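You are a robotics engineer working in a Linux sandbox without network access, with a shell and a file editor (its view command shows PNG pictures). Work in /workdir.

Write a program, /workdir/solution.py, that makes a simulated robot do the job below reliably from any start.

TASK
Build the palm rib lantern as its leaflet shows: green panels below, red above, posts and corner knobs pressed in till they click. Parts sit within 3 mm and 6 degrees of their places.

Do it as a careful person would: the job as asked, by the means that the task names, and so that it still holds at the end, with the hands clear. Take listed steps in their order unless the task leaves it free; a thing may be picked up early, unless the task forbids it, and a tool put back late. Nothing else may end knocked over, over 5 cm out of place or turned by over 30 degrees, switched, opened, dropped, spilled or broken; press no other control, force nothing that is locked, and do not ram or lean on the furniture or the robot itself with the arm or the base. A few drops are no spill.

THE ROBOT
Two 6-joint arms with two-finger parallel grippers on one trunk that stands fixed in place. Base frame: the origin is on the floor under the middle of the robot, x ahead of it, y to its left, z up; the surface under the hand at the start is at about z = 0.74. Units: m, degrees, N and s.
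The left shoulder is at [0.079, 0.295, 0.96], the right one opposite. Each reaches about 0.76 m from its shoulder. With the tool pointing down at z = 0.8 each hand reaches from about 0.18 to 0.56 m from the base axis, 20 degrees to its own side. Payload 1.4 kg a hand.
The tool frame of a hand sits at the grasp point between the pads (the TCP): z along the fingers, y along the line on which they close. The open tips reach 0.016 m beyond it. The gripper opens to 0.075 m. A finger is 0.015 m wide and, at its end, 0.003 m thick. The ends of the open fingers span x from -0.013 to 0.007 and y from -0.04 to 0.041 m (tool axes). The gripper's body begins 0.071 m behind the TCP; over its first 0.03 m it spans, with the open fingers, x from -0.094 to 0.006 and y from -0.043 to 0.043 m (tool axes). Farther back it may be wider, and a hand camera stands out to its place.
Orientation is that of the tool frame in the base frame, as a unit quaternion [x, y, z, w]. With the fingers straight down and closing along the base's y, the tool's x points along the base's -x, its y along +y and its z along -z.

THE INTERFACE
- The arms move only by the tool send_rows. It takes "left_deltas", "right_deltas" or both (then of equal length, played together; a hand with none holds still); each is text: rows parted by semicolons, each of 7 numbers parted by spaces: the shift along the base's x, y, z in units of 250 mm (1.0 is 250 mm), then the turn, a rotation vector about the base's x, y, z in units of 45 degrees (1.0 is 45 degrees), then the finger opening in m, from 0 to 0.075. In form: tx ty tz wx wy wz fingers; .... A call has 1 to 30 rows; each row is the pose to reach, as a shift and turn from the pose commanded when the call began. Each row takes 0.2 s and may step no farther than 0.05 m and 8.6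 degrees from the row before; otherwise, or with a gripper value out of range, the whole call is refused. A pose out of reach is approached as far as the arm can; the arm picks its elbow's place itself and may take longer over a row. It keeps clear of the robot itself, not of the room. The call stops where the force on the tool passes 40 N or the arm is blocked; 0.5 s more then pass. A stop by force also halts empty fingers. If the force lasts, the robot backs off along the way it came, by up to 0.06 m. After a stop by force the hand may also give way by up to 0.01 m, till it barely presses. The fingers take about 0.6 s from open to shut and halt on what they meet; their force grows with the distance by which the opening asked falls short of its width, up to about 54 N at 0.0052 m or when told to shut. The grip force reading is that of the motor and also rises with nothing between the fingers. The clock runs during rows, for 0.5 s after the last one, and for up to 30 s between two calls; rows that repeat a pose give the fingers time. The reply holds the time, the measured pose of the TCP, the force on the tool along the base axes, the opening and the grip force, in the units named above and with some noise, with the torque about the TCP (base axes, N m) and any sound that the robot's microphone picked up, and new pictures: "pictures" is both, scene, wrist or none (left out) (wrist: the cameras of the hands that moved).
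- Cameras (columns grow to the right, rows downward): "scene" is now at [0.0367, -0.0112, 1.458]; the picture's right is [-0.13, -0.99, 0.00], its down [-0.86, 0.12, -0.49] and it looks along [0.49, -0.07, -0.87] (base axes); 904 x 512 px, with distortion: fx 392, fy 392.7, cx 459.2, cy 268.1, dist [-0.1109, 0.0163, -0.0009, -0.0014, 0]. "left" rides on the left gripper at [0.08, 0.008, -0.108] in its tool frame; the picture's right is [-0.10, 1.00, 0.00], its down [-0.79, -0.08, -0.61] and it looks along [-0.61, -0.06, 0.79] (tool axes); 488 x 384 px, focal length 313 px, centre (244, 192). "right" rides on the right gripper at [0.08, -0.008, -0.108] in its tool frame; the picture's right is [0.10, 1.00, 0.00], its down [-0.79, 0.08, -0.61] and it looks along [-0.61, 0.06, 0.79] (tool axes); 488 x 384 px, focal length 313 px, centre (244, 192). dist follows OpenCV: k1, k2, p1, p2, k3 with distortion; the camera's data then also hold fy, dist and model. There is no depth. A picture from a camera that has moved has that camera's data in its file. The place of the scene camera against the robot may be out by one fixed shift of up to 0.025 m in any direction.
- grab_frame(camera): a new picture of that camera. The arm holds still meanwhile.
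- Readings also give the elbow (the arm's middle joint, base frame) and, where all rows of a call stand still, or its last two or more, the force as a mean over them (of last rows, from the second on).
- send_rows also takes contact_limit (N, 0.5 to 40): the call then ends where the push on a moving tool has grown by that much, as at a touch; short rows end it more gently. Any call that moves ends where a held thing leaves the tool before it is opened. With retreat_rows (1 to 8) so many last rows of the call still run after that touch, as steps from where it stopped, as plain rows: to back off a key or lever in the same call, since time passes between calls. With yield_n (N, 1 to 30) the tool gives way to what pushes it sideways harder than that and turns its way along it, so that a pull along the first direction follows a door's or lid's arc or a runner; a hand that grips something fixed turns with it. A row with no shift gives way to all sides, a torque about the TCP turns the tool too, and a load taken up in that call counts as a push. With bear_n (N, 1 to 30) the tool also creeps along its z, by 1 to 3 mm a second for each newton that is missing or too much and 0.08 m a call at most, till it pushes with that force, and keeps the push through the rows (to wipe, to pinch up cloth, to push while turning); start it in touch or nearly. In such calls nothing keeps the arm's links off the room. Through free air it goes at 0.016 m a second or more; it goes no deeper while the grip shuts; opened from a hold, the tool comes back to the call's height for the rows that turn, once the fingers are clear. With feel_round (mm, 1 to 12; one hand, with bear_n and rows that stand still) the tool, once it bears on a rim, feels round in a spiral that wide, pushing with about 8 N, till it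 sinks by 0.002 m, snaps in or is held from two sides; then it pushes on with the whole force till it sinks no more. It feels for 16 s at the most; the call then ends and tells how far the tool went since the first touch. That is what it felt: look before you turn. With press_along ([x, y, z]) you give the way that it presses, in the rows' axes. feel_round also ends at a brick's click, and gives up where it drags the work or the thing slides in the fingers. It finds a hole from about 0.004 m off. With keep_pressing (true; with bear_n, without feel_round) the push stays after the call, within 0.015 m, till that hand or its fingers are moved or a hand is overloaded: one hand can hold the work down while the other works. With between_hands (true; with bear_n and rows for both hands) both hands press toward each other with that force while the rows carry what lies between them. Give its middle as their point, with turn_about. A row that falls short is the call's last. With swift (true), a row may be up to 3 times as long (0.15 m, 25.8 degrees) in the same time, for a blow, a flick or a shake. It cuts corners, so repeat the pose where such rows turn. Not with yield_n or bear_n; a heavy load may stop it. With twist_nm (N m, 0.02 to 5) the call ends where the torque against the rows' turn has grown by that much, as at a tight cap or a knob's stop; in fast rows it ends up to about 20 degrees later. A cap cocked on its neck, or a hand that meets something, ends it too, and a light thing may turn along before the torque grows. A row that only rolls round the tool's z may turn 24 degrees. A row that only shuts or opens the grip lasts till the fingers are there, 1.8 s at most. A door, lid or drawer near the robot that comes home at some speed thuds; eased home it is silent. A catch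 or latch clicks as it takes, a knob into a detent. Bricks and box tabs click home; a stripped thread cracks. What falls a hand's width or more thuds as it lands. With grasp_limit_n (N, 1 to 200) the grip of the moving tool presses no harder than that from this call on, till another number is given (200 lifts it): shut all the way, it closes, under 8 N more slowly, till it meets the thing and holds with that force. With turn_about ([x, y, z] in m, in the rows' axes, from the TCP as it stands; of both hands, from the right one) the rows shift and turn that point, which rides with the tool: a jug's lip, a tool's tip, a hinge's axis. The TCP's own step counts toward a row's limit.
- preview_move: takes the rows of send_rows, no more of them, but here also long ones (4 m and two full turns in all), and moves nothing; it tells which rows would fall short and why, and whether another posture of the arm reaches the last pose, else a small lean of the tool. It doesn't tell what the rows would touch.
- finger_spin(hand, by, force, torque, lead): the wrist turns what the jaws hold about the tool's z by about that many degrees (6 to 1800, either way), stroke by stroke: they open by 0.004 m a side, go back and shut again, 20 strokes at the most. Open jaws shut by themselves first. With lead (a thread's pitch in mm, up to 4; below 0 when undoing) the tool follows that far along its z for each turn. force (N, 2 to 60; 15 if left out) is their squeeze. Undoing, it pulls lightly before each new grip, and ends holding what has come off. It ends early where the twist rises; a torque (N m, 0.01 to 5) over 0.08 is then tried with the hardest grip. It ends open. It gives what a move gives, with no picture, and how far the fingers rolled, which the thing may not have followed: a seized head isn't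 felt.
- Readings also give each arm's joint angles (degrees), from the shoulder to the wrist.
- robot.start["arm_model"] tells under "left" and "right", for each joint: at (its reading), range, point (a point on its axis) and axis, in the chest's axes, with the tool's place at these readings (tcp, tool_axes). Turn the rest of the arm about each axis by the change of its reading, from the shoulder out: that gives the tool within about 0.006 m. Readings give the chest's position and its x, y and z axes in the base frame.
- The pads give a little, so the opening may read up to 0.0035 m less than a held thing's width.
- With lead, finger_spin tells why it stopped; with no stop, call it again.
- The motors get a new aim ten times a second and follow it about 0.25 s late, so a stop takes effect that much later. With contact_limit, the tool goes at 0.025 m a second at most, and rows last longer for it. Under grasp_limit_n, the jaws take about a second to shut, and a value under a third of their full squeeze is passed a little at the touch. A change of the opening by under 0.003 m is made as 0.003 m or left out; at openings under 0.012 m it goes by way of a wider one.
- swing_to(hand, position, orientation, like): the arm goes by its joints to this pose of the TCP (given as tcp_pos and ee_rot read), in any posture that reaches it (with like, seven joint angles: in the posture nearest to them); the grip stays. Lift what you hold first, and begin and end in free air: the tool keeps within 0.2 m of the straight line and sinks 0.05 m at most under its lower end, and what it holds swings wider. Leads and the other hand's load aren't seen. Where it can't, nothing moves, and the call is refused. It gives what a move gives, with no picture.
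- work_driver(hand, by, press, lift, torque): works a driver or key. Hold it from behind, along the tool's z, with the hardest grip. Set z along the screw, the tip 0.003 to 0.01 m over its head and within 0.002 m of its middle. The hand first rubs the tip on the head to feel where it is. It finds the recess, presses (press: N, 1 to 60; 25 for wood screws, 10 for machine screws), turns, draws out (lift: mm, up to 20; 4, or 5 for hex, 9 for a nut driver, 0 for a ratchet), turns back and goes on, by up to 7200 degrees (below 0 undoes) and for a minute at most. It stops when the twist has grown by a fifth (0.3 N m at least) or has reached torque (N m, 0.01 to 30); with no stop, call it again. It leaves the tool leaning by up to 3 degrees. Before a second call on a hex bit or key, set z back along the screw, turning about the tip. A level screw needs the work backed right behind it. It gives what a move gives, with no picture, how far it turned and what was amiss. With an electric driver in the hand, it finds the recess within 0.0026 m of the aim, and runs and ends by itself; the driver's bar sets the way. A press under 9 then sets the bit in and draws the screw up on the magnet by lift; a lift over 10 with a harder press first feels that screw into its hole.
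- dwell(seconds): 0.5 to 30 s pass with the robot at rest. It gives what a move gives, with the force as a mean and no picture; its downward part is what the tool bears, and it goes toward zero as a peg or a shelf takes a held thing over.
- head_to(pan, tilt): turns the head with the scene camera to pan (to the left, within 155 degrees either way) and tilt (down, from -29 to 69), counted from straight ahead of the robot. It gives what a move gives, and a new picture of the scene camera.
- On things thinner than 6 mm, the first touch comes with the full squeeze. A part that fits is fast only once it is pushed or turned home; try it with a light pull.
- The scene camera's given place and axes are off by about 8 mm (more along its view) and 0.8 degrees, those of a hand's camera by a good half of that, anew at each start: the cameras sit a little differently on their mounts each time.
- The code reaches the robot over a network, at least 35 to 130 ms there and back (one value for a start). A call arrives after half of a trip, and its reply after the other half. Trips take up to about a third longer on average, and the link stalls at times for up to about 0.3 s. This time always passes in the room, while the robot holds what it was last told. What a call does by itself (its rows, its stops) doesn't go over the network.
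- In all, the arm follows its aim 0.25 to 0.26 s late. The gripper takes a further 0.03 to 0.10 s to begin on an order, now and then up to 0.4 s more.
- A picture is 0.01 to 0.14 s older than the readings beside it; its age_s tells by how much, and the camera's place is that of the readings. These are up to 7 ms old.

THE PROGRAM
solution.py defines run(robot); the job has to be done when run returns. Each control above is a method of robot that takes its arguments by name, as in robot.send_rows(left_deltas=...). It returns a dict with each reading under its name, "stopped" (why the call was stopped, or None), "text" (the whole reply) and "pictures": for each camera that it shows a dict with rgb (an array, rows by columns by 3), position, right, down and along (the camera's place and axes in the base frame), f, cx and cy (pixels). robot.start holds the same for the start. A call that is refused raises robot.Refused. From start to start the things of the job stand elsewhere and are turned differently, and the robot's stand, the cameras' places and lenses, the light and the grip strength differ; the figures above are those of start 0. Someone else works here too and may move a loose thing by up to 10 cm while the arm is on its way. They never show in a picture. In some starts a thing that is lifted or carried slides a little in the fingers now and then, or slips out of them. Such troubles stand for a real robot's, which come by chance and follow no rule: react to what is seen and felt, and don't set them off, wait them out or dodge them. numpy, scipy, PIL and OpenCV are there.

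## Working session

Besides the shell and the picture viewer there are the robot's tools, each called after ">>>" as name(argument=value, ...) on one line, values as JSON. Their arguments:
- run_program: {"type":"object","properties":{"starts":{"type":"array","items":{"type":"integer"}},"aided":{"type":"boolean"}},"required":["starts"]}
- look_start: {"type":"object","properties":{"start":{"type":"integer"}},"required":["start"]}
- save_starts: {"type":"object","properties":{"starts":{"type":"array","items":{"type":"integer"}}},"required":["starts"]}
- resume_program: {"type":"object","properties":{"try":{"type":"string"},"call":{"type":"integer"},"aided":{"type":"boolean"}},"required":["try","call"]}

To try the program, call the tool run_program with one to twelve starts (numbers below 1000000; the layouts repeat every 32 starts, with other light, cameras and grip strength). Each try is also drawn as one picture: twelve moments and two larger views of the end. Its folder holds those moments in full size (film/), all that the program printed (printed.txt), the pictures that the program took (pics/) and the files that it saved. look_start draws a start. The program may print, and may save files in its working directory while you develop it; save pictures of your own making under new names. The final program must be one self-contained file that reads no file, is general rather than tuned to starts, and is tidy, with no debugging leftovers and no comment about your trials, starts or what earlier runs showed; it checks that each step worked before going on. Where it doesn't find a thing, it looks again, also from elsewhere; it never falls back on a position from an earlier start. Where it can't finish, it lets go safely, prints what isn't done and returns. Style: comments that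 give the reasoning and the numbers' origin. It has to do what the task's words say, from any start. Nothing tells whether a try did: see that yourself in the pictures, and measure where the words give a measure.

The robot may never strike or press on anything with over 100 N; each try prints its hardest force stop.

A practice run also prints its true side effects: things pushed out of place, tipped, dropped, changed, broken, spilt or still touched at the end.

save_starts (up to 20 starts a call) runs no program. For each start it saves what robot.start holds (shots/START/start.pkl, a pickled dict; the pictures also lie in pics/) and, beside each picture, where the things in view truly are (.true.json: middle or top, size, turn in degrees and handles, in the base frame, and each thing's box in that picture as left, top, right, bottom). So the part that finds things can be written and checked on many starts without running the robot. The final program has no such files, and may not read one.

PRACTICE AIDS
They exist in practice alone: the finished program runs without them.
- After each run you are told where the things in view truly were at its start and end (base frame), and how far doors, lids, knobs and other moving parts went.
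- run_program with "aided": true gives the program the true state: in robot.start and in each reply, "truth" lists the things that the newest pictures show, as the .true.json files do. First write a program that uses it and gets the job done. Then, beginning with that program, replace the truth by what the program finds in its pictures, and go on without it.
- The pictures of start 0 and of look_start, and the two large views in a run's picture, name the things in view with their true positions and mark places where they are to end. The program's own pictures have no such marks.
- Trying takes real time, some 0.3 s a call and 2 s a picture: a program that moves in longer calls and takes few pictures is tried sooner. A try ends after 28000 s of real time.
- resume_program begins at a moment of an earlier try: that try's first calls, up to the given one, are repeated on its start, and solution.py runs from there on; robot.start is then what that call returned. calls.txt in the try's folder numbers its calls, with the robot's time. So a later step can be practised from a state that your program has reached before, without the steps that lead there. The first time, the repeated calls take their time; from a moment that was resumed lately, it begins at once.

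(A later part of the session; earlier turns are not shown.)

>>> run_program(starts=[4,5,12,16,26,46,61,57,42,33,39,41], aided=true)

```text
start 4: the program ran to its end; ended at 4181 s after 1284 calls; force stops 0; side effects: none; picture: runs/036_start4/film.png
truly, at the start (base frame, m): lantern base middle [0.569, 0.162, 0.752], turned -109.0 degrees; candle cup middle [0.353, 0.392, 0.751], turned 122.0 degrees; battery candle middle [0.362, 0.318, 0.771], turned -32.0 degrees; green woven panel middle [0.435, 0.469, 0.776], turned -90.0 degrees; green woven panel middle [0.485, 0.341, 0.776], turned -90.0 degrees; green woven panel middle [0.585, 0.469, 0.776], turned -90.0 degrees; green woven panel middle [0.535, 0.341, 0.776], turned -90.0 degrees; red woven panel middle [0.485, 0.469, 0.776], turned -90.0 degrees; red woven panel middle [0.435, 0.341, 0.776], turned -90.0 degrees; red woven panel middle [0.535, 0.469, 0.776], turned -90.0 degrees; red woven panel middle [0.585, 0.341, 0.776], turned -90.0 degrees; top frame middle [0.426, -0.299, 0.745], turned 20.0 degrees; lantern roof middle [0.383, 0.113, 0.765], turned 137.0 degrees; grooved post middle [0.6, -0.035, 0.829], turned -90.0 degrees; corner knob middle [0.31, -0.037, 0.752], turned 113.0 degrees; grooved post middle [0.6, -0.085, 0.829], turned -90.0 degrees
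truly, at the end (base frame, m): lantern base middle [0.359, -0.006, 0.752], turned -85.0 degrees; battery candle middle [0.359, -0.004, 0.791], turned -73.0 degrees; green woven panel middle [0.364, -0.063, 0.794], turned -175.0 degrees; green woven panel middle [0.302, -0.012, 0.794], turned 96.0 degrees; green woven panel middle [0.353, 0.052, 0.794], turned -175.0 degrees; red woven panel middle [0.364, -0.064, 0.854], turned -175.0 degrees; red woven panel middle [0.353, 0.052, 0.854], turned -175.0 degrees; red woven panel middle [0.301, -0.012, 0.854], turned 95.0 degrees; top frame middle [0.359, -0.006, 0.891], turned 95.0 degrees; lantern roof middle [0.358, -0.006, 0.913], turned 96.0 degrees; grooved post middle [0.296, 0.046, 0.829], turned -84.0 degrees; corner knob middle [0.307, -0.069, 0.908], turned 103.0 degrees; grooved post middle [0.411, 0.057, 0.829], turned -84.0 degrees; corner knob middle [0.296, 0.046, 0.908], turned -141.0 degrees; grooved post middle [0.307, -0.069, 0.829], turned -84.0 degrees; corner knob middle [0.411, 0.057, 0.909], turned 37.0 degrees

start 5: the program ran to its end; ended at 2422 s after 791 calls; force stops 0; side effects: none; picture: runs/036_start5/film.png
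truly, at the start (base frame, m): lantern base middle [0.447, -0.006, 0.752], turned -89.0 degrees; candle cup middle [0.237, 0.328, 0.751], turned 85.0 degrees; battery candle middle [0.419, -0.12, 0.771], turned -2.0 degrees; green woven panel middle [0.335, 0.319, 0.776], turned -90.0 degrees; green woven panel middle [0.385, 0.191, 0.776], turned -90.0 degrees; green woven panel middle [0.485, 0.319, 0.776], turned -90.0 degrees; green woven panel middle [0.435, 0.191, 0.776], turned -90.0 degrees; red woven panel middle [0.385, 0.319, 0.776], turned -90.0 degrees; red woven panel middle [0.335, 0.191, 0.776], turned -90.0 degrees; red woven panel middle [0.435, 0.319, 0.776], turned -90.0 degrees; red woven panel middle [0.485, 0.191, 0.776], turned -90.0 degrees; top frame middle [0.318, -0.424, 0.745], turned 17.0 degrees; lantern roof middle [0.283, -0.066, 0.765], turned -44.0 degrees; grooved post middle [0.5, -0.185, 0.829], turned -90.0 degrees; corner knob middle [0.541, -0.456, 0.752], turned -150.0 degrees; grooved post middle [0.5, -0.235, 0.829], turned -90.0 degrees
truly, at the end (base frame, m): lantern base middle [0.345, 0.007, 0.752], turned -90.0 degrees; battery candle middle [0.344, 0.007, 0.791], turned 14.0 degrees; green woven panel middle [0.344, 0.065, 0.794], turned 180.0 degrees; green woven panel middle [0.287, 0.008, 0.794], turned 90.0 degrees; red woven panel middle [0.345, 0.066, 0.854], turned 180.0 degrees; red woven panel middle [0.287, 0.007, 0.854], turned 90.0 degrees; top frame middle [0.345, 0.008, 0.891], turned 90.0 degrees; lantern roof middle [0.345, 0.008, 0.913], turned 0.0 degrees; corner knob middle [0.402, -0.051, 0.908], turned -104.0 degrees; grooved post middle [0.403, 0.065, 0.829], turned -90.0 degrees; corner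 knob middle [0.286, -0.05, 0.908], turned -139.0 degrees; grooved post middle [0.286, -0.05, 0.829], turned -1.0 degrees; corner knob middle [0.287, 0.066, 0.908], turned -95.0 degrees; grooved post middle [0.287, 0.066, 0.829], turned -1.0 degrees; corner knob middle [0.403, 0.065, 0.908], turned 21.0 degrees

start 12: the program ran to its end; ended at 2186 s after 757 calls; force stops 0; side effects: none; picture: runs/036_start12/film.png
truly, at the start (base frame, m): lantern base middle [0.387, -0.045, 0.752], turned -79.0 degrees; candle cup middle [0.559, 0.056, 0.751], turned 132.0 degrees; battery candle middle [0.217, -0.043, 0.771], turned -162.0 degrees; green woven panel middle [0.335, 0.269, 0.776], turned -90.0 degrees; green woven panel middle [0.385, 0.141, 0.776], turned -90.0 degrees; green woven panel middle [0.485, 0.269, 0.776], turned -90.0 degrees; green woven panel middle [0.435, 0.141, 0.776], turned -90.0 degrees; red woven panel middle [0.385, 0.269, 0.776], turned -90.0 degrees; red woven panel middle [0.335, 0.141, 0.776], turned -90.0 degrees; red woven panel middle [0.435, 0.269, 0.776], turned -90.0 degrees; red woven panel middle [0.485, 0.141, 0.776], turned -90.0 degrees; top frame middle [0.306, -0.501, 0.745], turned -25.0 degrees; lantern roof middle [0.297, -0.326, 0.765], turned -4.0 degrees; grooved post middle [0.5, -0.235, 0.829], turned -90.0 degrees; corner knob middle [0.441, -0.178, 0.752], turned 58.0 degrees; grooved post middle [0.5, -0.285, 0.829], turned -90.0 degrees
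truly, at the end (base frame, m): lantern base middle [0.355, -0.052, 0.752], turned -89.0 degrees; battery candle middle [0.355, -0.053, 0.791], turned -157.0 degrees; green woven panel middle [0.353, 0.006, 0.794], turned 1.0 degrees; green woven panel middle [0.355, -0.11, 0.794], turned -179.0 degrees; green woven panel middle [0.296, -0.054, 0.794], turned -89.0 degrees; green woven panel middle [0.412, -0.051, 0.794], turned -89.0 degrees; red woven panel middle [0.354, 0.006, 0.854], turned 1.0 degrees; red woven panel middle [0.412, -0.052, 0.854], turned -89.0 degrees; red woven panel middle [0.296, -0.054, 0.854], turned -89.0 degrees; red woven panel middle [0.355, -0.11, 0.854], turned -179.0 degrees; top frame middle [0.354, -0.052, 0.891], turned 91.0 degrees; lantern roof middle [0.355, -0.052, 0.913], turned 1.0 degrees; grooved post middle [0.414, -0.109, 0.829], turned -89.0 degrees; corner knob middle [0.296, 0.005, 0.908], turned 27.0 degrees; grooved post middle [0.412, 0.007, 0.829], turned -89.0 degrees; corner knob middle [0.414, -0.109, 0.908], turned 176.0 degrees

start 16: the program ran to its end; ended at 2469 s after 855 calls; force stops 0; side effects: none; picture: runs/036_start16/film.png
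truly, at the start (base frame, m): lantern base middle [0.517, 0.083, 0.752], turned -94.0 degrees; candle cup middle [0.701, 0.265, 0.751], turned 138.0 degrees; battery candle middle [0.318, -0.004, 0.771], turned -86.0 degrees; green woven panel middle [0.435, 0.419, 0.776], turned -90.0 degrees; green woven panel middle [0.485, 0.291, 0.776], turned -90.0 degrees; green woven panel middle [0.585, 0.419, 0.776], turned -90.0 degrees; green woven panel middle [0.535, 0.291, 0.776], turned -90.0 degrees; red woven panel middle [0.485, 0.419, 0.776], turned -90.0 degrees; red woven panel middle [0.435, 0.291, 0.776], turned -90.0 degrees; red woven panel middle [0.535, 0.419, 0.776], turned -90.0 degrees; red woven panel middle [0.585, 0.291, 0.776], turned -90.0 degrees; top frame middle [0.466, -0.244, 0.745], turned -149.0 degrees; lantern roof middle [0.348, 0.205, 0.765], turned -14.0 degrees; grooved post middle [0.6, -0.085, 0.829], turned -90.0 degrees; corner knob middle [0.382, 0.091, 0.752], turned -101.0 degrees; grooved post middle [0.6, -0.135, 0.829], turned -90.0 degrees
truly, at the end (base frame, m): lantern base middle [0.362, 0.006, 0.752], turned -89.0 degrees; green woven panel middle [0.304, 0.006, 0.794], turned 90.0 degrees; red woven panel middle [0.304, 0.005, 0.854], turned -89.0 degrees; top frame middle [0.362, 0.006, 0.891], turned -89.0 degrees; lantern roof middle [0.363, 0.006, 0.913], turned 1.0 degrees; grooved post middle [0.303, 0.063, 0.829], turned -89.0 degrees; corner knob middle [0.419, 0.064, 0.908], turned -100.0 degrees; corner knob middle [0.305, -0.053, 0.908], turned 21.0 degrees; grooved post middle [0.305, -0.053, 0.829], turned -89.0 degrees; corner knob middle [0.421, -0.052, 0.908], turned -83.0 degrees; corner knob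 middle [0.303, 0.063, 0.908], turned 0.0 degrees

start 26: the program ran to its end; ended at 2322 s after 792 calls; force stops 0; side effects: none; picture: runs/036_start26/film.png
truly, at the start (base frame, m): lantern base middle [0.404, 0.108, 0.752], turned -170.0 degrees; candle cup middle [0.213, 0.38, 0.751], turned 155.0 degrees; battery candle middle [0.214, 0.229, 0.771], turned 124.0 degrees; green woven panel middle [0.285, 0.419, 0.776], turned -90.0 degrees; green woven panel middle [0.335, 0.291, 0.776], turned -90.0 degrees; green woven panel middle [0.435, 0.419, 0.776], turned -90.0 degrees; green woven panel middle [0.385, 0.291, 0.776], turned -90.0 degrees; red woven panel middle [0.335, 0.419, 0.776], turned -90.0 degrees; red woven panel middle [0.285, 0.291, 0.776], turned -90.0 degrees; red woven panel middle [0.385, 0.419, 0.776], turned -90.0 degrees; red woven panel middle [0.435, 0.291, 0.776], turned -90.0 degrees; top frame middle [0.292, -0.322, 0.745], turned 162.0 degrees; lantern roof middle [0.316, -0.127, 0.765], turned 54.0 degrees; grooved post middle [0.45, -0.085, 0.829], turned -90.0 degrees; corner knob middle [0.534, 0.028, 0.752], turned -103.0 degrees; grooved post middle [0.45, -0.135, 0.829], turned -90.0 degrees
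truly, at the end (base frame, m): lantern base middle [0.338, 0.052, 0.752], turned -177.0 degrees; green woven panel middle [0.28, 0.049, 0.794], turned 93.0 degrees; red woven panel middle [0.28, 0.049, 0.854], turned -87.0 degrees; top frame middle [0.338, 0.052, 0.891], turned -87.0 degrees; lantern roof middle [0.338, 0.052, 0.913], turned 93.0 degrees; corner knob middle [0.393, 0.113, 0.908], turned -87.0 degrees; corner knob middle [0.277, 0.107, 0.908], turned -40.0 degrees; grooved post middle [0.283, -0.009, 0.829], turned 3.0 degrees; corner knob middle [0.283, -0.009, 0.908], turned -59.0 degrees; grooved post middle [0.277, 0.107, 0.829], turned 2.0 degrees; corner knob middle [0.399, -0.003, 0.908], turned -58.0 degrees

start 46: the program ran to its end; ended at 2448 s after 804 calls; force stops 0; side effects: none; picture: runs/036_start46/film.png
truly, at the start (base frame, m): lantern base middle [0.406, 0.066, 0.752], turned -177.0 degrees; candle cup middle [0.192, 0.076, 0.751], turned 100.0 degrees; battery candle middle [0.206, 0.368, 0.771], turned -179.0 degrees; green woven panel middle [0.285, 0.369, 0.776], turned -90.0 degrees; green woven panel middle [0.335, 0.241, 0.776], turned -90.0 degrees; green woven panel middle [0.435, 0.369, 0.776], turned -90.0 degrees; green woven panel middle [0.385, 0.241, 0.776], turned -90.0 degrees; red woven panel middle [0.335, 0.369, 0.776], turned -90.0 degrees; red woven panel middle [0.285, 0.241, 0.776], turned -90.0 degrees; red woven panel middle [0.385, 0.369, 0.776], turned -90.0 degrees; red woven panel middle [0.435, 0.241, 0.776], turned -90.0 degrees; top frame middle [0.315, -0.411, 0.745], turned 156.0 degrees; lantern roof middle [0.243, -0.106, 0.765], turned -165.0 degrees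; grooved post middle [0.45, -0.135, 0.829], turned -90.0 degrees; corner knob middle [0.587, -0.362, 0.752], turned -56.0 degrees; grooved post middle [0.45, -0.185, 0.829], turned -90.0 degrees
truly, at the end (base frame, m): lantern base middle [0.325, 0.047, 0.752], turned -179.0 degrees; green woven panel middle [0.267, 0.046, 0.794], turned 91.0 degrees; red woven panel middle [0.267, 0.046, 0.854], turned -90.0 degrees; top frame middle [0.325, 0.048, 0.891], turned -89.0 degrees; lantern roof middle [0.326, 0.048, 0.913], turned -89.0 degrees; corner knob middle [0.268, -0.012, 0.908], turned -11.0 degrees; corner knob middle [0.266, 0.104, 0.908], turned -36.0 degrees; grooved post middle [0.268, -0.012, 0.829], turned 1.0 degrees; corner knob middle [0.384, -0.01, 0.908], turned -155.0 degrees; grooved post middle [0.266, 0.104, 0.829], turned 1.0 degrees; corner knob middle [0.382, 0.106, 0.908], turned -38.0 degrees

start 61: the program ran to its end; ended at 2340 s after 773 calls; force stops 0; side effects: none; picture: runs/036_start61/film.png
truly, at the start (base frame, m): lantern base middle [0.365, 0.039, 0.752], turned 99.0 degrees; candle cup middle [0.501, 0.061, 0.751], turned 45.0 degrees; battery candle middle [0.235, 0.262, 0.771], turned -35.0 degrees; green woven panel middle [0.285, 0.419, 0.776], turned -90.0 degrees; green woven panel middle [0.335, 0.291, 0.776], turned -90.0 degrees; green woven panel middle [0.435, 0.419, 0.776], turned -90.0 degrees; green woven panel middle [0.385, 0.291, 0.776], turned -90.0 degrees; red woven panel middle [0.335, 0.419, 0.776], turned -90.0 degrees; red woven panel middle [0.285, 0.291, 0.776], turned -90.0 degrees; red woven panel middle [0.385, 0.419, 0.776], turned -90.0 degrees;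 red woven panel middle [0.435, 0.291, 0.776], turned -90.0 degrees; top frame middle [0.303, -0.333, 0.745], turned -115.0 degrees; lantern roof middle [0.204, -0.089, 0.765], turned 172.0 degrees; grooved post middle [0.45, -0.085, 0.829], turned -90.0 degrees; corner knob middle [0.273, -0.176, 0.752], turned -163.0 degrees; grooved post middle [0.45, -0.135, 0.829], turned -90.0 degrees
truly, at the end (base frame, m): lantern base middle [0.36, 0.046, 0.752], turned 90.0 degrees; battery candle middle [0.361, 0.047, 0.791], turned 11.0 degrees; green woven panel middle [0.359, 0.104, 0.794], turned 1.0 degrees; green woven panel middle [0.302, 0.045, 0.794], turned -90.0 degrees; red woven panel middle [0.302, 0.046, 0.854], turned -90.0 degrees; red woven panel middle [0.359, 0.105, 0.854], turned 0.0 degrees; top frame middle [0.36, 0.046, 0.891], turned 1.0 degrees; lantern roof middle [0.36, 0.047, 0.913], turned -90.0 degrees; corner knob middle [0.417, 0.105, 0.908], turned -133.0 degrees; grooved post middle [0.417, 0.105, 0.829], turned -90.0 degrees; corner knob middle [0.302, -0.012, 0.908], turned 123.0 degrees; grooved post middle [0.302, -0.012, 0.829], turned 0.0 degrees; corner knob middle [0.301, 0.104, 0.908], turned 128.0 degrees; grooved post middle [0.301, 0.104, 0.829], turned 0.0 degrees; corner knob middle [0.418, -0.011, 0.908], turned 137.0 degrees

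start 57: the program ran to its end; ended at 2527 s after 834 calls; force stops 0; side effects: none; picture: runs/036_start57/film.png
truly, at the start (base frame, m): lantern base middle [0.41, 0.084, 0.752], turned 82.0 degrees; candle cup middle [0.231, 0.165, 0.751], turned -132.0 degrees; battery candle middle [0.229, 0.021, 0.771], turned -131.0 degrees; green woven panel middle [0.335, 0.369, 0.776], turned -90.0 degrees; green woven panel middle [0.385, 0.241, 0.776], turned -90.0 degrees; green woven panel middle [0.485, 0.369, 0.776], turned -90.0 degrees; green woven panel middle [0.435, 0.241, 0.776], turned -90.0 degrees; red woven panel middle [0.385, 0.369, 0.776], turned -90.0 degrees; red woven panel middle [0.335, 0.241, 0.776], turned -90.0 degrees; red woven panel middle [0.435, 0.369, 0.776], turned -90.0 degrees; red woven panel middle [0.485, 0.241, 0.776], turned -90.0 degrees; top frame middle [0.333, -0.335, 0.745], turned -106.0 degrees; lantern roof middle [0.372, -0.086, 0.765], turned -86.0 degrees; grooved post middle [0.5, -0.135, 0.829], turned -90.0 degrees; corner knob middle [0.524, 0.088, 0.752], turned -87.0 degrees; grooved post middle [0.5, -0.185, 0.829], turned -90.0 degrees
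truly, at the end (base frame, m): lantern base middle [0.361, 0.01, 0.752], turned 91.0 degrees; battery candle middle [0.36, 0.01, 0.791], turned -130.0 degrees; green woven panel middle [0.36, 0.068, 0.794], turned -179.0 degrees; green woven panel middle [0.303, 0.009, 0.794], turned 91.0 degrees; green woven panel middle [0.419, 0.012, 0.794], turned -89.0 degrees; red woven panel middle [0.36, 0.068, 0.854], turned -179.0 degrees; red woven panel middle [0.303, 0.009, 0.854], turned 91.0 degrees; top frame middle [0.361, 0.01, 0.891], turned 1.0 degrees; lantern roof middle [0.362, 0.011, 0.913], turned 1.0 degrees; corner knob middle [0.42, -0.046, 0.908], turned -131.0 degrees; grooved post middle [0.418, 0.07, 0.829], turned 1.0 degrees; corner knob middle [0.418, 0.07, 0.908], turned 120.0 degrees; grooved post middle [0.304, -0.049, 0.829], turned 1.0 degrees; corner knob middle [0.302, 0.067, 0.908], turned -92.0 degrees; grooved post middle [0.302, 0.067, 0.829], turned 1.0 degrees; corner knob middle [0.304, -0.049, 0.908], turned 170.0 degrees

start 42: the program ran to its end; ended at 2438 s after 804 calls; force stops 0; side effects: none; picture: runs/036_start42/film.png
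truly, at the start (base frame, m): lantern base middle [0.492, 0.179, 0.752], turned 179.0 degrees; candle cup middle [0.269, 0.41, 0.751], turned 180.0 degrees; battery candle middle [0.247, 0.249, 0.771], turned 157.0 degrees; green woven panel middle [0.335, 0.469, 0.776], turned -90.0 degrees; green woven panel middle [0.385, 0.341, 0.776], turned -90.0 degrees; green woven panel middle [0.485, 0.469, 0.776], turned -90.0 degrees; green woven panel middle [0.435, 0.341, 0.776], turned -90.0 degrees; red woven panel middle [0.385, 0.469, 0.776], turned -90.0 degrees; red woven panel middle [0.335, 0.341, 0.776], turned -90.0 degrees; red woven panel middle [0.435, 0.469, 0.776], turned -90.0 degrees; red woven panel middle [0.485, 0.341, 0.776], turned -90.0 degrees; top frame middle [0.328, -0.228, 0.745], turned 170.0 degrees; lantern roof middle [0.4, 0.014, 0.765], turned -116.0 degrees; grooved post middle [0.5, -0.035, 0.829], turned -90.0 degrees; corner knob middle [0.339, 0.169, 0.752], turned 153.0 degrees; grooved post middle [0.5, -0.085, 0.829], turned -90.0 degrees
truly, at the end (base frame, m): lantern base middle [0.332, 0.023, 0.752], turned -180.0 degrees; candle cup middle [0.332, 0.023, 0.767], turned 75.0 degrees; battery candle middle [0.332, 0.023, 0.791], turned 158.0 degrees; green woven panel middle [0.389, 0.024, 0.794], turned 90.0 degrees; green woven panel middle [0.274, 0.023, 0.794], turned 90.0 degrees; green woven panel middle [0.332, 0.081, 0.794], turned -180.0 degrees; red woven panel middle [0.332, 0.081, 0.854], turned -180.0 degrees; red woven panel middle [0.274, 0.023, 0.854], turned 90.0 degrees; top frame middle [0.332, 0.024, 0.891], turned -90.0 degrees; lantern roof middle [0.332, 0.025, 0.913], turned -90.0 degrees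; corner knob middle [0.39, 0.081, 0.908], turned 155.0 degrees; grooved post middle [0.39, 0.081, 0.829], turned 0.0 degrees; corner knob middle [0.274, 0.081, 0.908], turned 102.0 degrees; grooved post middle [0.274, -0.035, 0.829], turned 0.0 degrees; corner knob middle [0.39, -0.035, 0.908], turned -81.0 degrees; grooved post middle [0.274, 0.081, 0.829], turned 0.0 degrees

start 33: the program ran to its end; ended at 1531 s after 517 calls; force stops 0; side effects: none; picture: runs/036_start33/film.png
truly, at the start (base frame, m): lantern base middle [0.471, -0.003, 0.752], turned 2.0 degrees; candle cup middle [0.6, -0.004, 0.751], turned -91.0 degrees; battery candle middle [0.6, 0.168, 0.771], turned -26.0 degrees; green woven panel middle [0.385, 0.369, 0.776], turned -90.0 degrees; green woven panel middle [0.435, 0.241, 0.776], turned -90.0 degrees; green woven panel middle [0.535, 0.369, 0.776], turned -90.0 degrees; green woven panel middle [0.485, 0.241, 0.776], turned -90.0 degrees; red woven panel middle [0.435, 0.369, 0.776], turned -90.0 degrees; red woven panel middle [0.385, 0.241, 0.776], turned -90.0 degrees; red woven panel middle [0.485, 0.369, 0.776], turned -90.0 degrees; red woven panel middle [0.535, 0.241, 0.776], turned -90.0 degrees; top frame middle [0.397, -0.415, 0.745], turned -146.0 degrees; lantern roof middle [0.312, -0.077, 0.765], turned -34.0 degrees; grooved post middle [0.55, -0.135, 0.829], turned -90.0 degrees; corner knob middle [0.328, 0.028, 0.752], turned -73.0 degrees; grooved post middle [0.55, -0.185, 0.829], turned -90.0 degrees
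truly, at the end (base frame, m): lantern base middle [0.346, 0.001, 0.752], turned -1.0 degrees; candle cup middle [0.346, 0.001, 0.767], turned -103.0 degrees; battery candle middle [0.347, 0.001, 0.791], turned -70.0 degrees; green woven panel middle [0.347, 0.059, 0.794], turned 179.0 degrees; green woven panel middle [0.404, 0.001, 0.794], turned -91.0 degrees; green woven panel middle [0.376, 0.142, 0.743], turned 170.0 degrees; green woven panel middle [0.346, -0.056, 0.794], turned -1.0 degrees; red woven panel middle [0.435, 0.369, 0.776], turned -90.0 degrees; red woven panel middle [0.385, 0.245, 0.776], turned -90.0 degrees; red woven panel middle [0.485, 0.369, 0.776], turned -90.0 degrees; red woven panel middle [0.535, 0.241, 0.776], turned -90.0 degrees; top frame middle [0.397, -0.415, 0.745], turned -146.0 degrees; lantern roof middle [0.484, -0.565, 0.765], turned -124.0 degrees; grooved post middle [0.404, -0.058, 0.829], turned -91.0 degrees; corner knob middle [0.301, 0.159, 0.752], turned -58.0 degrees; grooved post middle [0.405, 0.058, 0.829], turned -1.0 degrees

start 39: the program ran to its end; ended at 2282 s after 746 calls; force stops 0; side effects: none; picture: runs/036_start39/film.png
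truly, at the start (base frame, m): lantern base middle [0.383, -0.038, 0.752], turned -92.0 degrees; candle cup middle [0.262, 0.158, 0.751], turned 30.0 degrees; battery candle middle [0.307, -0.155, 0.771], turned -33.0 degrees; green woven panel middle [0.335, 0.269, 0.776], turned -90.0 degrees; green woven panel middle [0.385, 0.141, 0.776], turned -90.0 degrees; green woven panel middle [0.485, 0.269, 0.776], turned -90.0 degrees; green woven panel middle [0.435, 0.141, 0.776], turned -90.0 degrees; red woven panel middle [0.385, 0.269, 0.776], turned -90.0 degrees; red woven panel middle [0.335, 0.141, 0.776], turned -90.0 degrees; red woven panel middle [0.435, 0.269, 0.776], turned -90.0 degrees; red woven panel middle [0.485, 0.141, 0.776], turned -90.0 degrees; top frame middle [0.36, -0.468, 0.745], turned -81.0 degrees; lantern roof middle [0.381, -0.288, 0.765], turned -22.0 degrees; grooved post middle [0.5, -0.235, 0.829], turned -90.0 degrees; corner knob middle [0.528, 0.098, 0.752], turned -138.0 degrees; grooved post middle [0.5, -0.285, 0.829], turned -90.0 degrees
truly, at the end (base frame, m): lantern base middle [0.354, -0.02, 0.752], turned -87.0 degrees; green woven panel middle [0.357, -0.078, 0.794], turned -177.0 degrees; green woven panel middle [0.297, -0.023, 0.794], turned -87.0 degrees; red woven panel middle [0.35, 0.038, 0.854], turned 3.0 degrees; red woven panel middle [0.297, -0.022, 0.854], turned -87.0 degrees; red woven panel middle [0.358, -0.078, 0.854], turned -177.0 degrees; top frame middle [0.354, -0.02, 0.891], turned 3.0 degrees; lantern roof middle [0.355, -0.02, 0.913], turned 3.0 degrees; grooved post middle [0.415, -0.075, 0.829], turned -87.0 degrees; corner knob middle [0.293, 0.035, 0.908], turned 177.0 degrees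; grooved post middle [0.409, 0.041, 0.829], turned -87.0 degrees; corner knob middle [0.415, -0.075, 0.908], turned 126.0 degrees; grooved post middle [0.299, -0.081, 0.829], turned -86.0 degrees; corner knob middle [0.409, 0.041, 0.908], turned -126.0 degrees; grooved post middle [0.293, 0.035, 0.829], turned 3.0 degrees; corner knob middle [0.299, -0.081, 0.908], turned -169.0 degrees

start 41: the program ran to its end; ended at 2314 s after 762 calls; force stops 0; side effects: none; picture: runs/036_start41/film.png
truly, at the start (base frame, m): lantern base middle [0.521, 0.059, 0.752], turned 29.0 degrees; candle cup middle [0.323, 0.333, 0.751], turned 117.0 degrees; battery candle middle [0.326, 0.206, 0.771], turned 137.0 degrees; green woven panel middle [0.385, 0.369, 0.776], turned -90.0 degrees; green woven panel middle [0.435, 0.241, 0.776], turned -90.0 degrees; green woven panel middle [0.535, 0.369, 0.776], turned -90.0 degrees; green woven panel middle [0.485, 0.241, 0.776], turned -90.0 degrees; red woven panel middle [0.435, 0.369, 0.776], turned -90.0 degrees; red woven panel middle [0.385, 0.241, 0.776], turned -90.0 degrees; red woven panel middle [0.485, 0.369, 0.776], turned -90.0 degrees; red woven panel middle [0.535, 0.241, 0.776], turned -90.0 degrees; top frame middle [0.44, -0.287, 0.745], turned -82.0 degrees; lantern roof middle [0.33, -0.043, 0.765], turned 64.0 degrees; grooved post middle [0.55, -0.135, 0.829], turned -90.0 degrees; corner knob middle [0.357, 0.124, 0.752], turned -119.0 degrees; grooved post middle [0.55, -0.185, 0.829], turned -90.0 degrees
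truly, at the end (base frame, m): lantern base middle [0.314, -0.012, 0.752], turned 0.0 degrees; green woven panel middle [0.313, 0.046, 0.794], turned 180.0 degrees; green woven panel middle [0.256, -0.013, 0.794], turned 90.0 degrees; red woven panel middle [0.314, 0.046, 0.854], turned -180.0 degrees; red woven panel middle [0.256, -0.013, 0.854], turned -90.0 degrees; top frame middle [0.314, -0.012, 0.891], turned 0.0 degrees; lantern roof middle [0.313, -0.011, 0.913], turned 90.0 degrees; corner knob middle [0.371, 0.046, 0.908], turned -163.0 degrees; grooved post middle [0.372, 0.046, 0.829], turned 0.0 degrees; corner knob middle [0.372, -0.07, 0.908], turned -59.0 degrees; grooved post middle [0.256, -0.071, 0.829], turned 0.0 degrees; corner knob middle [0.255, 0.045, 0.908], turned 145.0 degrees; grooved post middle [0.255, 0.045, 0.829], turned 0.0 degrees; corner knob middle [0.256, -0.071, 0.908], turned 17.0 degrees
```

```bash
cd /workdir && cp -r src /tmp/src_036 && for d in runs/036_*; do echo "## $d"; grep -E 'Trouble|stopped|hangs|lost:|GAVE|DONE|Not done|built|PECK' $d/dev.txt | cut -c1-170 | uniq -c | head -24; done
```

```text
## runs/036_start12
      1      lower #274 to 10.0 push 0.0 PECK [1.43 0.82] -> [ 2.78 -2.12 14.74 -0.29 -0.3  -0.11] F [-1.7, -0.7, 1.3] op 17.3 gf 53.9
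      1      lower #275 to 10.0 push 0.0 PECK [-1.43  0.82] -> [-0.35  0.05 11.08 -0.44  0.19 -0.21] F [-1.4, -1.6, -0.5] op 17.3 gf 54.0
      1 ALL DONE
      1 The lantern is built.
## runs/036_start16
      1 Trouble: the candle has been moved.
      1      lower #334 to 10.0 push 0.0 PECK [1.43 0.82] -> [ 2.67  2.35 14.91  0.35 -0.5  -0.  ] F [-0.4, -1.0, 1.1] op 17.3 gf 55.4
      1      lower #335 to 10.0 push 0.0 PECK [-1.43  0.82] -> [ 0.43  1.75 15.09  0.33 -0.5  -0.25] F [0.6, 3.2, 1.0] op 17.3 gf 55.9
      1      lower #336 to 10.0 push 0.0 PECK [-0.   -1.65] -> [ 0.44 -0.51  9.57  0.21 -0.14  0.08] F [-2.5, -4.8, -1.5] op 17.3 gf 56.3
      1 ALL DONE
      1 The lantern is built.
## runs/036_start26
      1 ALL DONE
      1 The lantern is built.
## runs/036_start33
      1    #412 send_rows {'stopped': 'stopped in row 30 (left hand): the held thing left the tool; the commanded pose is now the measured one', 'heard': 'thud'}
      1 Trouble: the fingers stand 0 mm apart, so do not hold the green panel.
      1   lost: ['green panel']
      1 Trouble: the green panel is not where it was.
      1   lost: ['green panel']
      1 Trouble: the green panel is nowhere to be seen.
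      1   lost: ['green panel']
      1 Trouble: the green panel is not where it was.
      1   lost: ['green panel']
      1 Trouble: no green panel can be reached.
      1   lost: ['green panel']
      1 Trouble: the green panel is not where it was.
      1 GAVE UP no headway with the green panel
      1 Not done: 1 of 4 not put in: green panel; 4 of 4 not put in: red panel; 1 of 1 not put in: top frame; 4 of 4 not put in: knob; 1 of 1 not put in: roof.
## runs/036_start39
      1 ALL DONE
      1 The lantern is built.
## runs/036_start4
     14   lost: ['knob']
      1      lower #399 to 110.0 push 0.0 PECK [1.43 0.82] -> [ -1.44   3.72 120.55   1.08  -0.61   0.25] F [-1.7, 1.4, 3.2] op 5.0 gf 52.9
      1      lower #400 to 110.0 push 0.0 PECK [-1.43  0.82] -> [ -0.59   0.86 120.44   0.96  -0.61   0.06] F [-0.6, 1.0, 2.4] op 5.0 gf 52.7
      1      lower #401 to 110.0 push 0.0 PECK [-0.   -1.65] -> [  2.87   1.26 120.32   0.97  -0.62   0.06] F [-1.6, 0.9, 2.8] op 5.0 gf 53.1
      1      lower #402 to 110.0 push 0.0 PECK [0.   1.65] -> [ -0.43   1.15 120.42   0.77  -0.76   0.18] F [1.1, -0.5, 4.1] op 5.0 gf 52.9
      1      lower #403 to 110.0 push 0.0 PECK [-1.43 -0.82] -> [  1.61   0.4  120.34   0.98  -0.79  -0.02] F [-1.1, 0.4, 1.8] op 5.0 gf 53.2
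      1      lower #404 to 110.0 push 0.0 PECK [ 1.43 -0.82] -> [  2.2    3.23 120.15   1.12  -0.62   0.1 ] F [-4.5, 3.1, -0.1] op 5.0 gf 53.0
      1 The green panel hangs 120 mm over its seat.
      1      lower #419 to 110.0 push 0.0 PECK [1.43 0.82] -> [  0.24   2.45 121.87   0.95  -0.59   0.08] F [3.4, -2.4, 5.2] op 5.0 gf 53.3
      1      lower #420 to 110.0 push 0.0 PECK [-1.43  0.82] -> [  0.37  -0.54 121.58   0.84  -0.68   0.22] F [-0.6, 1.2, 1.8] op 5.0 gf 53.1
      1      lower #421 to 110.0 push 0.0 PECK [-0.   -1.65] -> [  2.88   2.63 121.99   0.96  -0.69   0.42] F [5.7, -3.0, 5.7] op 5.0 gf 53.2
      1      lower #422 to 110.0 push 0.0 PECK [0.   1.65] -> [ -0.86   0.84 121.38   0.88  -0.44   0.4 ] F [0.5, 0.4, 3.1] op 5.0 gf 53.5
      1      lower #423 to 110.0 push 0.0 PECK [-1.43 -0.82] -> [  2.73   0.56 121.62   1.09  -0.79   0.2 ] F [1.3, -1.2, 4.8] op 5.0 gf 52.7
      1      lower #424 to 110.0 push 0.0 PECK [ 1.43 -0.82] -> [  2.25   2.29 121.67   0.74  -0.77   0.28] F [2.0, 0.1, 5.0] op 5.0 gf 53.3
      1 The green panel hangs 122 mm over its seat.
      1      lower #439 to 110.0 push 0.0 PECK [1.43 0.82] -> [  0.28   2.21 120.73   0.9   -0.66   0.22] F [-5.7, 3.8, 0.9] op 5.0 gf 53.0
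      1      lower #440 to 110.0 push 0.0 PECK [-1.43  0.82] -> [  0.44   0.59 120.65   0.85  -0.85   0.46] F [-4.5, 2.6, 2.0] op 5.0 gf 52.4
      1      lower #441 to 110.0 push 0.0 PECK [-0.   -1.65] -> [  4.19   0.63 120.44   0.92  -0.85   0.15] F [-6.4, 5.1, 0.5] op 5.0 gf 53.2
      1      lower #442 to 110.0 push 0.0 PECK [0.   1.65] -> [ -0.36   0.26 120.42   0.86  -0.58   0.04] F [1.1, -1.3, 5.3] op 5.0 gf 52.7
      1      lower #443 to 110.0 push 0.0 PECK [-1.43 -0.82] -> [  1.87  -0.41 120.54   0.92  -0.69   0.15] F [-1.2, -0.2, 3.6] op 5.0 gf 52.4
      1      lower #444 to 110.0 push 0.0 PECK [ 1.43 -0.82] -> [  1.63   1.19 120.2    0.83  -0.43   0.21] F [-2.8, 2.0, 1.8] op 5.0 gf 53.1
      1 The green panel hangs 120 mm over its seat.
      1      lower #458 to 110.0 push 0.0 PECK [1.43 0.82] -> [ -0.9    2.47 120.23   0.7   -0.39   0.46] F [-5.0, 3.0, 0.4] op 5.0 gf 52.6
      1      lower #459 to 110.0 push 0.0 PECK [-1.43  0.82] -> [ -0.42  -0.32 120.7    0.93  -0.71   0.18] F [-1.1, -0.3, 2.9] op 5.0 gf 53.0
## runs/036_start41
      1 ALL DONE
      1 The lantern is built.
## runs/036_start42
     12   lost: ['knob']
      1      lower #253 to 10.0 push 0.0 PECK [1.43 0.82] -> [-0.01 -0.81  9.38  0.12  0.13 -0.11] F [1.6, 2.7, 0.1] op 17.1 gf 57.7
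      1 ALL DONE
      1 The lantern is built.
## runs/036_start46
      1 ALL DONE
      1 The lantern is built.
## runs/036_start5
      1      lower #168 to 10.0 push 0.0 PECK [1.43 0.82] -> [ 1.02  4.27 15.23  0.43 -0.17  0.32] F [2.5, 2.3, 1.4] op 17.1 gf 59.2
      1      lower #169 to 10.0 push 0.0 PECK [-1.43  0.82] -> [-1.26  1.29 14.86  0.33 -0.17  0.19] F [1.0, -0.1, 2.2] op 17.1 gf 59.0
      1      lower #170 to 10.0 push 0.0 PECK [-0.   -1.65] -> [-0.03 -0.35 10.98  0.02 -0.06 -0.08] F [-1.7, 0.3, -0.5] op 17.1 gf 59.0
      1      lower #418 to 140.0 push 0.0 PECK [1.43 0.82] -> [ -2.78   1.66 140.06  -0.02   0.31   0.27] F [-0.5, -0.2, -0.4] op 4.9 gf 59.3
      1 ALL DONE
      1 The lantern is built.
## runs/036_start57
      1      lower #719 to 8.0 push 0.0 PECK [1.43 0.82] -> [ 0.93 -1.63 13.73 -0.61 -0.08 -0.27] F [0.3, -0.2, 1.8] op 19.8 gf 55.3
      1      lower #720 to 8.0 push 0.0 PECK [-1.43  0.82] -> [-0.47  1.43  6.63  0.05  0.1  -0.27] F [-1.1, 1.4, -0.2] op 19.8 gf 55.5
      1      lower #756 to 0.0 push 0.0 PECK [1.43 0.82] -> [-0.26 -0.39  4.57 -0.3  -0.09  0.08] F [0.3, 0.4, 3.4] op 19.8 gf 55.0
      1 ALL DONE
      1 The lantern is built.
## runs/036_start61
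      1 ALL DONE
      1 The lantern is built.
```

```bash
cd /workdir && grep -nE '^==|Trouble|hangs|done' runs/036_start4/dev.txt | cut -c1-150 | sed -n 10,70p; sed -n '/^== #3[78][0-9] /,/#420/p' runs/036_start4/dev.txt | cut -c1-200 | head -30
```

```text
60:   done, off seat [ 7.46  2.58 -0.   -0.01 -0.01  0.61]
63:== #134 t=320 real=374 wait=248 cpu=38 cup left cost 0.0 pitch 10 drop 0 from 355,389 to 357,2
73:   done, off seat [-0.12 -0.71  0.27 -0.09  0.14  0.01]
76:== #165 t=403 real=446 wait=314 cpu=43 candle left cost 0.0 pitch 10 drop 0 from 363,314 to 357,2
87:   done, off seat [ 0.31  0.53  0.47 -0.22 -0.12 -0.04]
90:== #196 t=486 real=521 wait=385 cpu=48 post right cost 0.9 pitch 25 drop 0 from 595,-190 to 416,-54
100:   done, off seat [ 0. -0.  0.  0.  0.  0.]
102:== #229 t=587 real=620 wait=480 cpu=51 post right cost 2.2 pitch 30 drop 0 from 596,-90 to 415,61
112:   done, off seat [0. 0. 0. 0. 0. 0.]
114:== #264 t=696 real=766 wait=622 cpu=55 post right cost 1.5 pitch 25 drop 0 from 596,-140 to 300,-55
124:   done, off seat [0. 0. 0. 0. 0. 0.]
125:== #297 t=802 real=904 wait=755 cpu=61 post right cost 4.3 pitch 35 drop 0 from 597,-40 to 299,59
157:   done, off seat [0. 0. 0. 0. 0. 0.]
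158:== #375 t=942 real=1139 wait=986 cpu=64 green panel left cost 2.3 pitch 25 drop 8 from 437,465 to 416,3
174:The green panel hangs 120 mm over its seat.
187:The green panel hangs 122 mm over its seat.
200:The green panel hangs 120 mm over its seat.
213:The green panel hangs 120 mm over its seat.
214:Trouble: the green panel does not go into its seat.
215:== #466 t=1322 real=1627 wait=1454 cpu=80 green panel left cost 1.8 pitch 26 drop 16 from 416,3 to 416,3
228:The green panel hangs 122 mm over its seat.
241:The green panel hangs 122 mm over its seat.
254:The green panel hangs 122 mm over its seat.
267:The green panel hangs 121 mm over its seat.
268:Trouble: the green panel does not go into its seat.
269:== #549 t=1684 real=2079 wait=1892 cpu=93 green panel left cost 1.6 pitch 28 drop 16 from 417,3 to 416,3
282:The green panel hangs 121 mm over its seat.
295:The green panel hangs 121 mm over its seat.
308:The green panel hangs 122 mm over its seat.
321:The green panel hangs 121 mm over its seat.
322:Trouble: the green panel does not go into its seat.
323:== #626 t=2014 real=2498 wait=2295 cpu=108 green panel left cost 1.7 pitch 29 drop 16 from 416,3 to 416,3
336:The green panel hangs 122 mm over its seat.
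349:The green panel hangs 121 mm over its seat.
362:The green panel hangs 121 mm over its seat.
375:The green panel hangs 121 mm over its seat.
376:Trouble: the green panel does not go into its seat.
377:== #702 t=2334 real=2919 wait=2705 cpu=119 green panel left cost 2.0 pitch 31 drop 24 from 416,3 to 416,3
390:The green panel hangs 121 mm over its seat.
403:The green panel hangs 120 mm over its seat.
416:The green panel hangs 120 mm over its seat.
429:The green panel hangs 120 mm over its seat.
430:Trouble: the green panel does not go into its seat.
431:== #782 t=2675 real=3287 wait=3061 cpu=131 green panel left cost 2.1 pitch 32 drop 32 from 415,2 to 416,3
442:   done, off seat [ 0.22  0.43 -0.09  0.8   0.08  0.03]
443:== #807 t=2752 real=3375 wait=3144 cpu=137 green panel left cost 4.1 pitch 30 drop 24 from 485,335 to 361,-67
457:   done, off seat [-0.39  0.02 -0.57 -0.03 -0.23  0.04]
458:== #844 t=2874 real=3496 wait=3259 cpu=142 green panel left cost 2.9 pitch 20 drop 8 from 535,334 to 351,48
472:   done, off seat [ 0.15  0.02 -0.13 -0.16  0.31 -0.16]
473:== #880 t=2990 real=3617 wait=3376 cpu=147 green panel left cost 2.8 pitch 25 drop 8 from 587,462 to 298,-14
487:   done, off seat [ 0.04  0.53  0.67  0.4   0.27 -0.63]
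488:== #915 t=3094 real=3727 wait=3482 cpu=152 red panel left cost 1.7 pitch 25 drop 0 from 435,336 to 414,-4
502:   done, off seat [ 0.53  0.63 -0.24  0.26  0.    0.17]
503:== #952 t=3212 real=3854 wait=3606 cpu=154 red panel left cost 2.3 pitch 30 drop 0 from 487,463 to 361,-67
517:   done, off seat [ 0.2   0.15 -0.47  0.11 -0.39 -0.16]
518:== #991 t=3337 real=3977 wait=3725 cpu=159 red panel left cost 1.6 pitch 25 drop 0 from 537,463 to 351,48
532:   done, off seat [ 0.17 -0.65  0.29 -1.24  0.4  -0.1 ]
533:== #1027 t=3458 real=4100 wait=3844 cpu=162 red panel left cost 2.9 pitch 20 drop 0 from 586,335 to 298,-14
547:   done, off seat [-0.22  0.63 -0.07  0.54 -0.04 -0.06]
548:== #1065 t=3577 real=4229 wait=3970 cpu=166 top frame right cost 0.9 pitch 5 drop 0 from 419,-302 to 356,-9
559:   done, off seat [ 0.11  0.32  0.51  0.2  -0.35 -0.16]
== #375 t=942 real=1139 wait=986 cpu=64 green panel left cost 2.3 pitch 25 drop 8 from 437,465 to 416,3
  look #377 left | green panel [0.96] [-1.8 -0.8 -0.5 -0.4  0.2 -0.2]
  look #379 left | green panel [0.99] [-0.3  0.1 -0.1  0.1  0.2  0. ]
  look #381 left | green panel [0.98] [-0.7 -0.  -0.3  0.   0.2 -0.2]
  look #388 left right | green panel [0.87, 0.9, 0.89, 0.83, 0.91, 0.84, 0.63, 0.79, 0.77, 0.37, 0.42, 0.88, 0.48, 0.72, 0.18, 0.67] [ 1.2  0.  -1.2  0.  -0.2  0.1] | base [0.04, 0.0] [ 0.2 -0.1 -0.  
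  look #391 left right | green panel [0.95, 0.92] [ 1.  -0.2 -0.5 -0.1 -0.2 -0.1] | base [0.11, 0.05] [ 0.7  0.2 -0.3  0.  -0.2  0. ]
     lower #395 to 140.0 push 0.0 circle 0 -> [ -0.34   0.28 139.44   0.02  -0.08  -0.08] F [-5.7, 2.7, -2.5] op 5.0 gf 52.7
     lower #396 to 130.0 push 0.0 circle 0 -> [ -0.91   0.29 129.75   0.08   0.17   0.01] F [-1.5, 0.7, -1.2] op 5.0 gf 53.3
     lower #397 to 120.0 push 0.0 circle 0 -> [  0.08  -0.32 120.78   0.25  -0.02  -0.03] F [1.4, -1.1, 0.7] op 5.0 gf 52.3
     lower #398 to 110.0 push 0.0 circle 0 -> [  1.75   0.73 120.5    0.79  -0.63   0.1 ] F [0.3, 0.2, 4.3] op 5.0 gf 52.6
     lower #399 to 110.0 push 0.0 PECK [1.43 0.82] -> [ -1.44   3.72 120.55   1.08  -0.61   0.25] F [-1.7, 1.4, 3.2] op 5.0 gf 52.9
     lower #400 to 110.0 push 0.0 PECK [-1.43  0.82] -> [ -0.59   0.86 120.44   0.96  -0.61   0.06] F [-0.6, 1.0, 2.4] op 5.0 gf 52.7
     lower #401 to 110.0 push 0.0 PECK [-0.   -1.65] -> [  2.87   1.26 120.32   0.97  -0.62   0.06] F [-1.6, 0.9, 2.8] op 5.0 gf 53.1
     lower #402 to 110.0 push 0.0 PECK [0.   1.65] -> [ -0.43   1.15 120.42   0.77  -0.76   0.18] F [1.1, -0.5, 4.1] op 5.0 gf 52.9
     lower #403 to 110.0 push 0.0 PECK [-1.43 -0.82] -> [  1.61   0.4  120.34   0.98  -0.79  -0.02] F [-1.1, 0.4, 1.8] op 5.0 gf 53.2
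     lower #404 to 110.0 push 0.0 PECK [ 1.43 -0.82] -> [  2.2    3.23 120.15   1.12  -0.62   0.1 ] F [-4.5, 3.1, -0.1] op 5.0 gf 53.0
The green panel hangs 120 mm over its seat.
  look #406 left right | green panel [0.9, 0.95] [ 0.  -0.1 -0.3 -0.1  0.5  0.1] | base [0.08, 0.0] [ 0.3  0.1 -0.   0.  -0.2 -0.1]
  look #409 left right | green panel [0.9, 0.94] [ 0.2 -0.   0.2 -0.  -0.2  0. ] | base [0.15, 0.0] [ 1.  -0.  -0.3 -0.  -0.2  0.1]
     lower #415 to 140.0 push 0.0 circle 0 -> [  0.43   0.09 137.68   0.05  -0.04  -0.31] F [6.8, -2.7, 2.1] op 5.0 gf 52.7
     lower #416 to 130.0 push 0.0 circle 0 -> [  0.65   0.26 129.1    0.07  -0.15  -0.05] F [-2.3, 0.9, -1.5] op 5.0 gf 52.8
     lower #417 to 120.0 push 0.0 circle 0 -> [ -0.74   0.25 121.45   0.34   0.01   0.26] F [0.1, -0.2, -0.3] op 5.0 gf 52.8
     lower #418 to 110.0 push 0.0 circle 0 -> [  0.79  -0.11 121.23   0.7   -0.49   0.1 ] F [-4.3, 2.7, 1.1] op 5.0 gf 53.0
     lower #419 to 110.0 push 0.0 PECK [1.43 0.82] -> [  0.24   2.45 121.87   0.95  -0.59   0.08] F [3.4, -2.4, 5.2] op 5.0 gf 53.3
     lower #420 to 110.0 push 0.0 PECK [-1.43  0.82] -> [  0.37  -0.54 121.58   0.84  -0.68   0.22] F [-0.6, 1.2, 1.8] op 5.0 gf 53.1
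```

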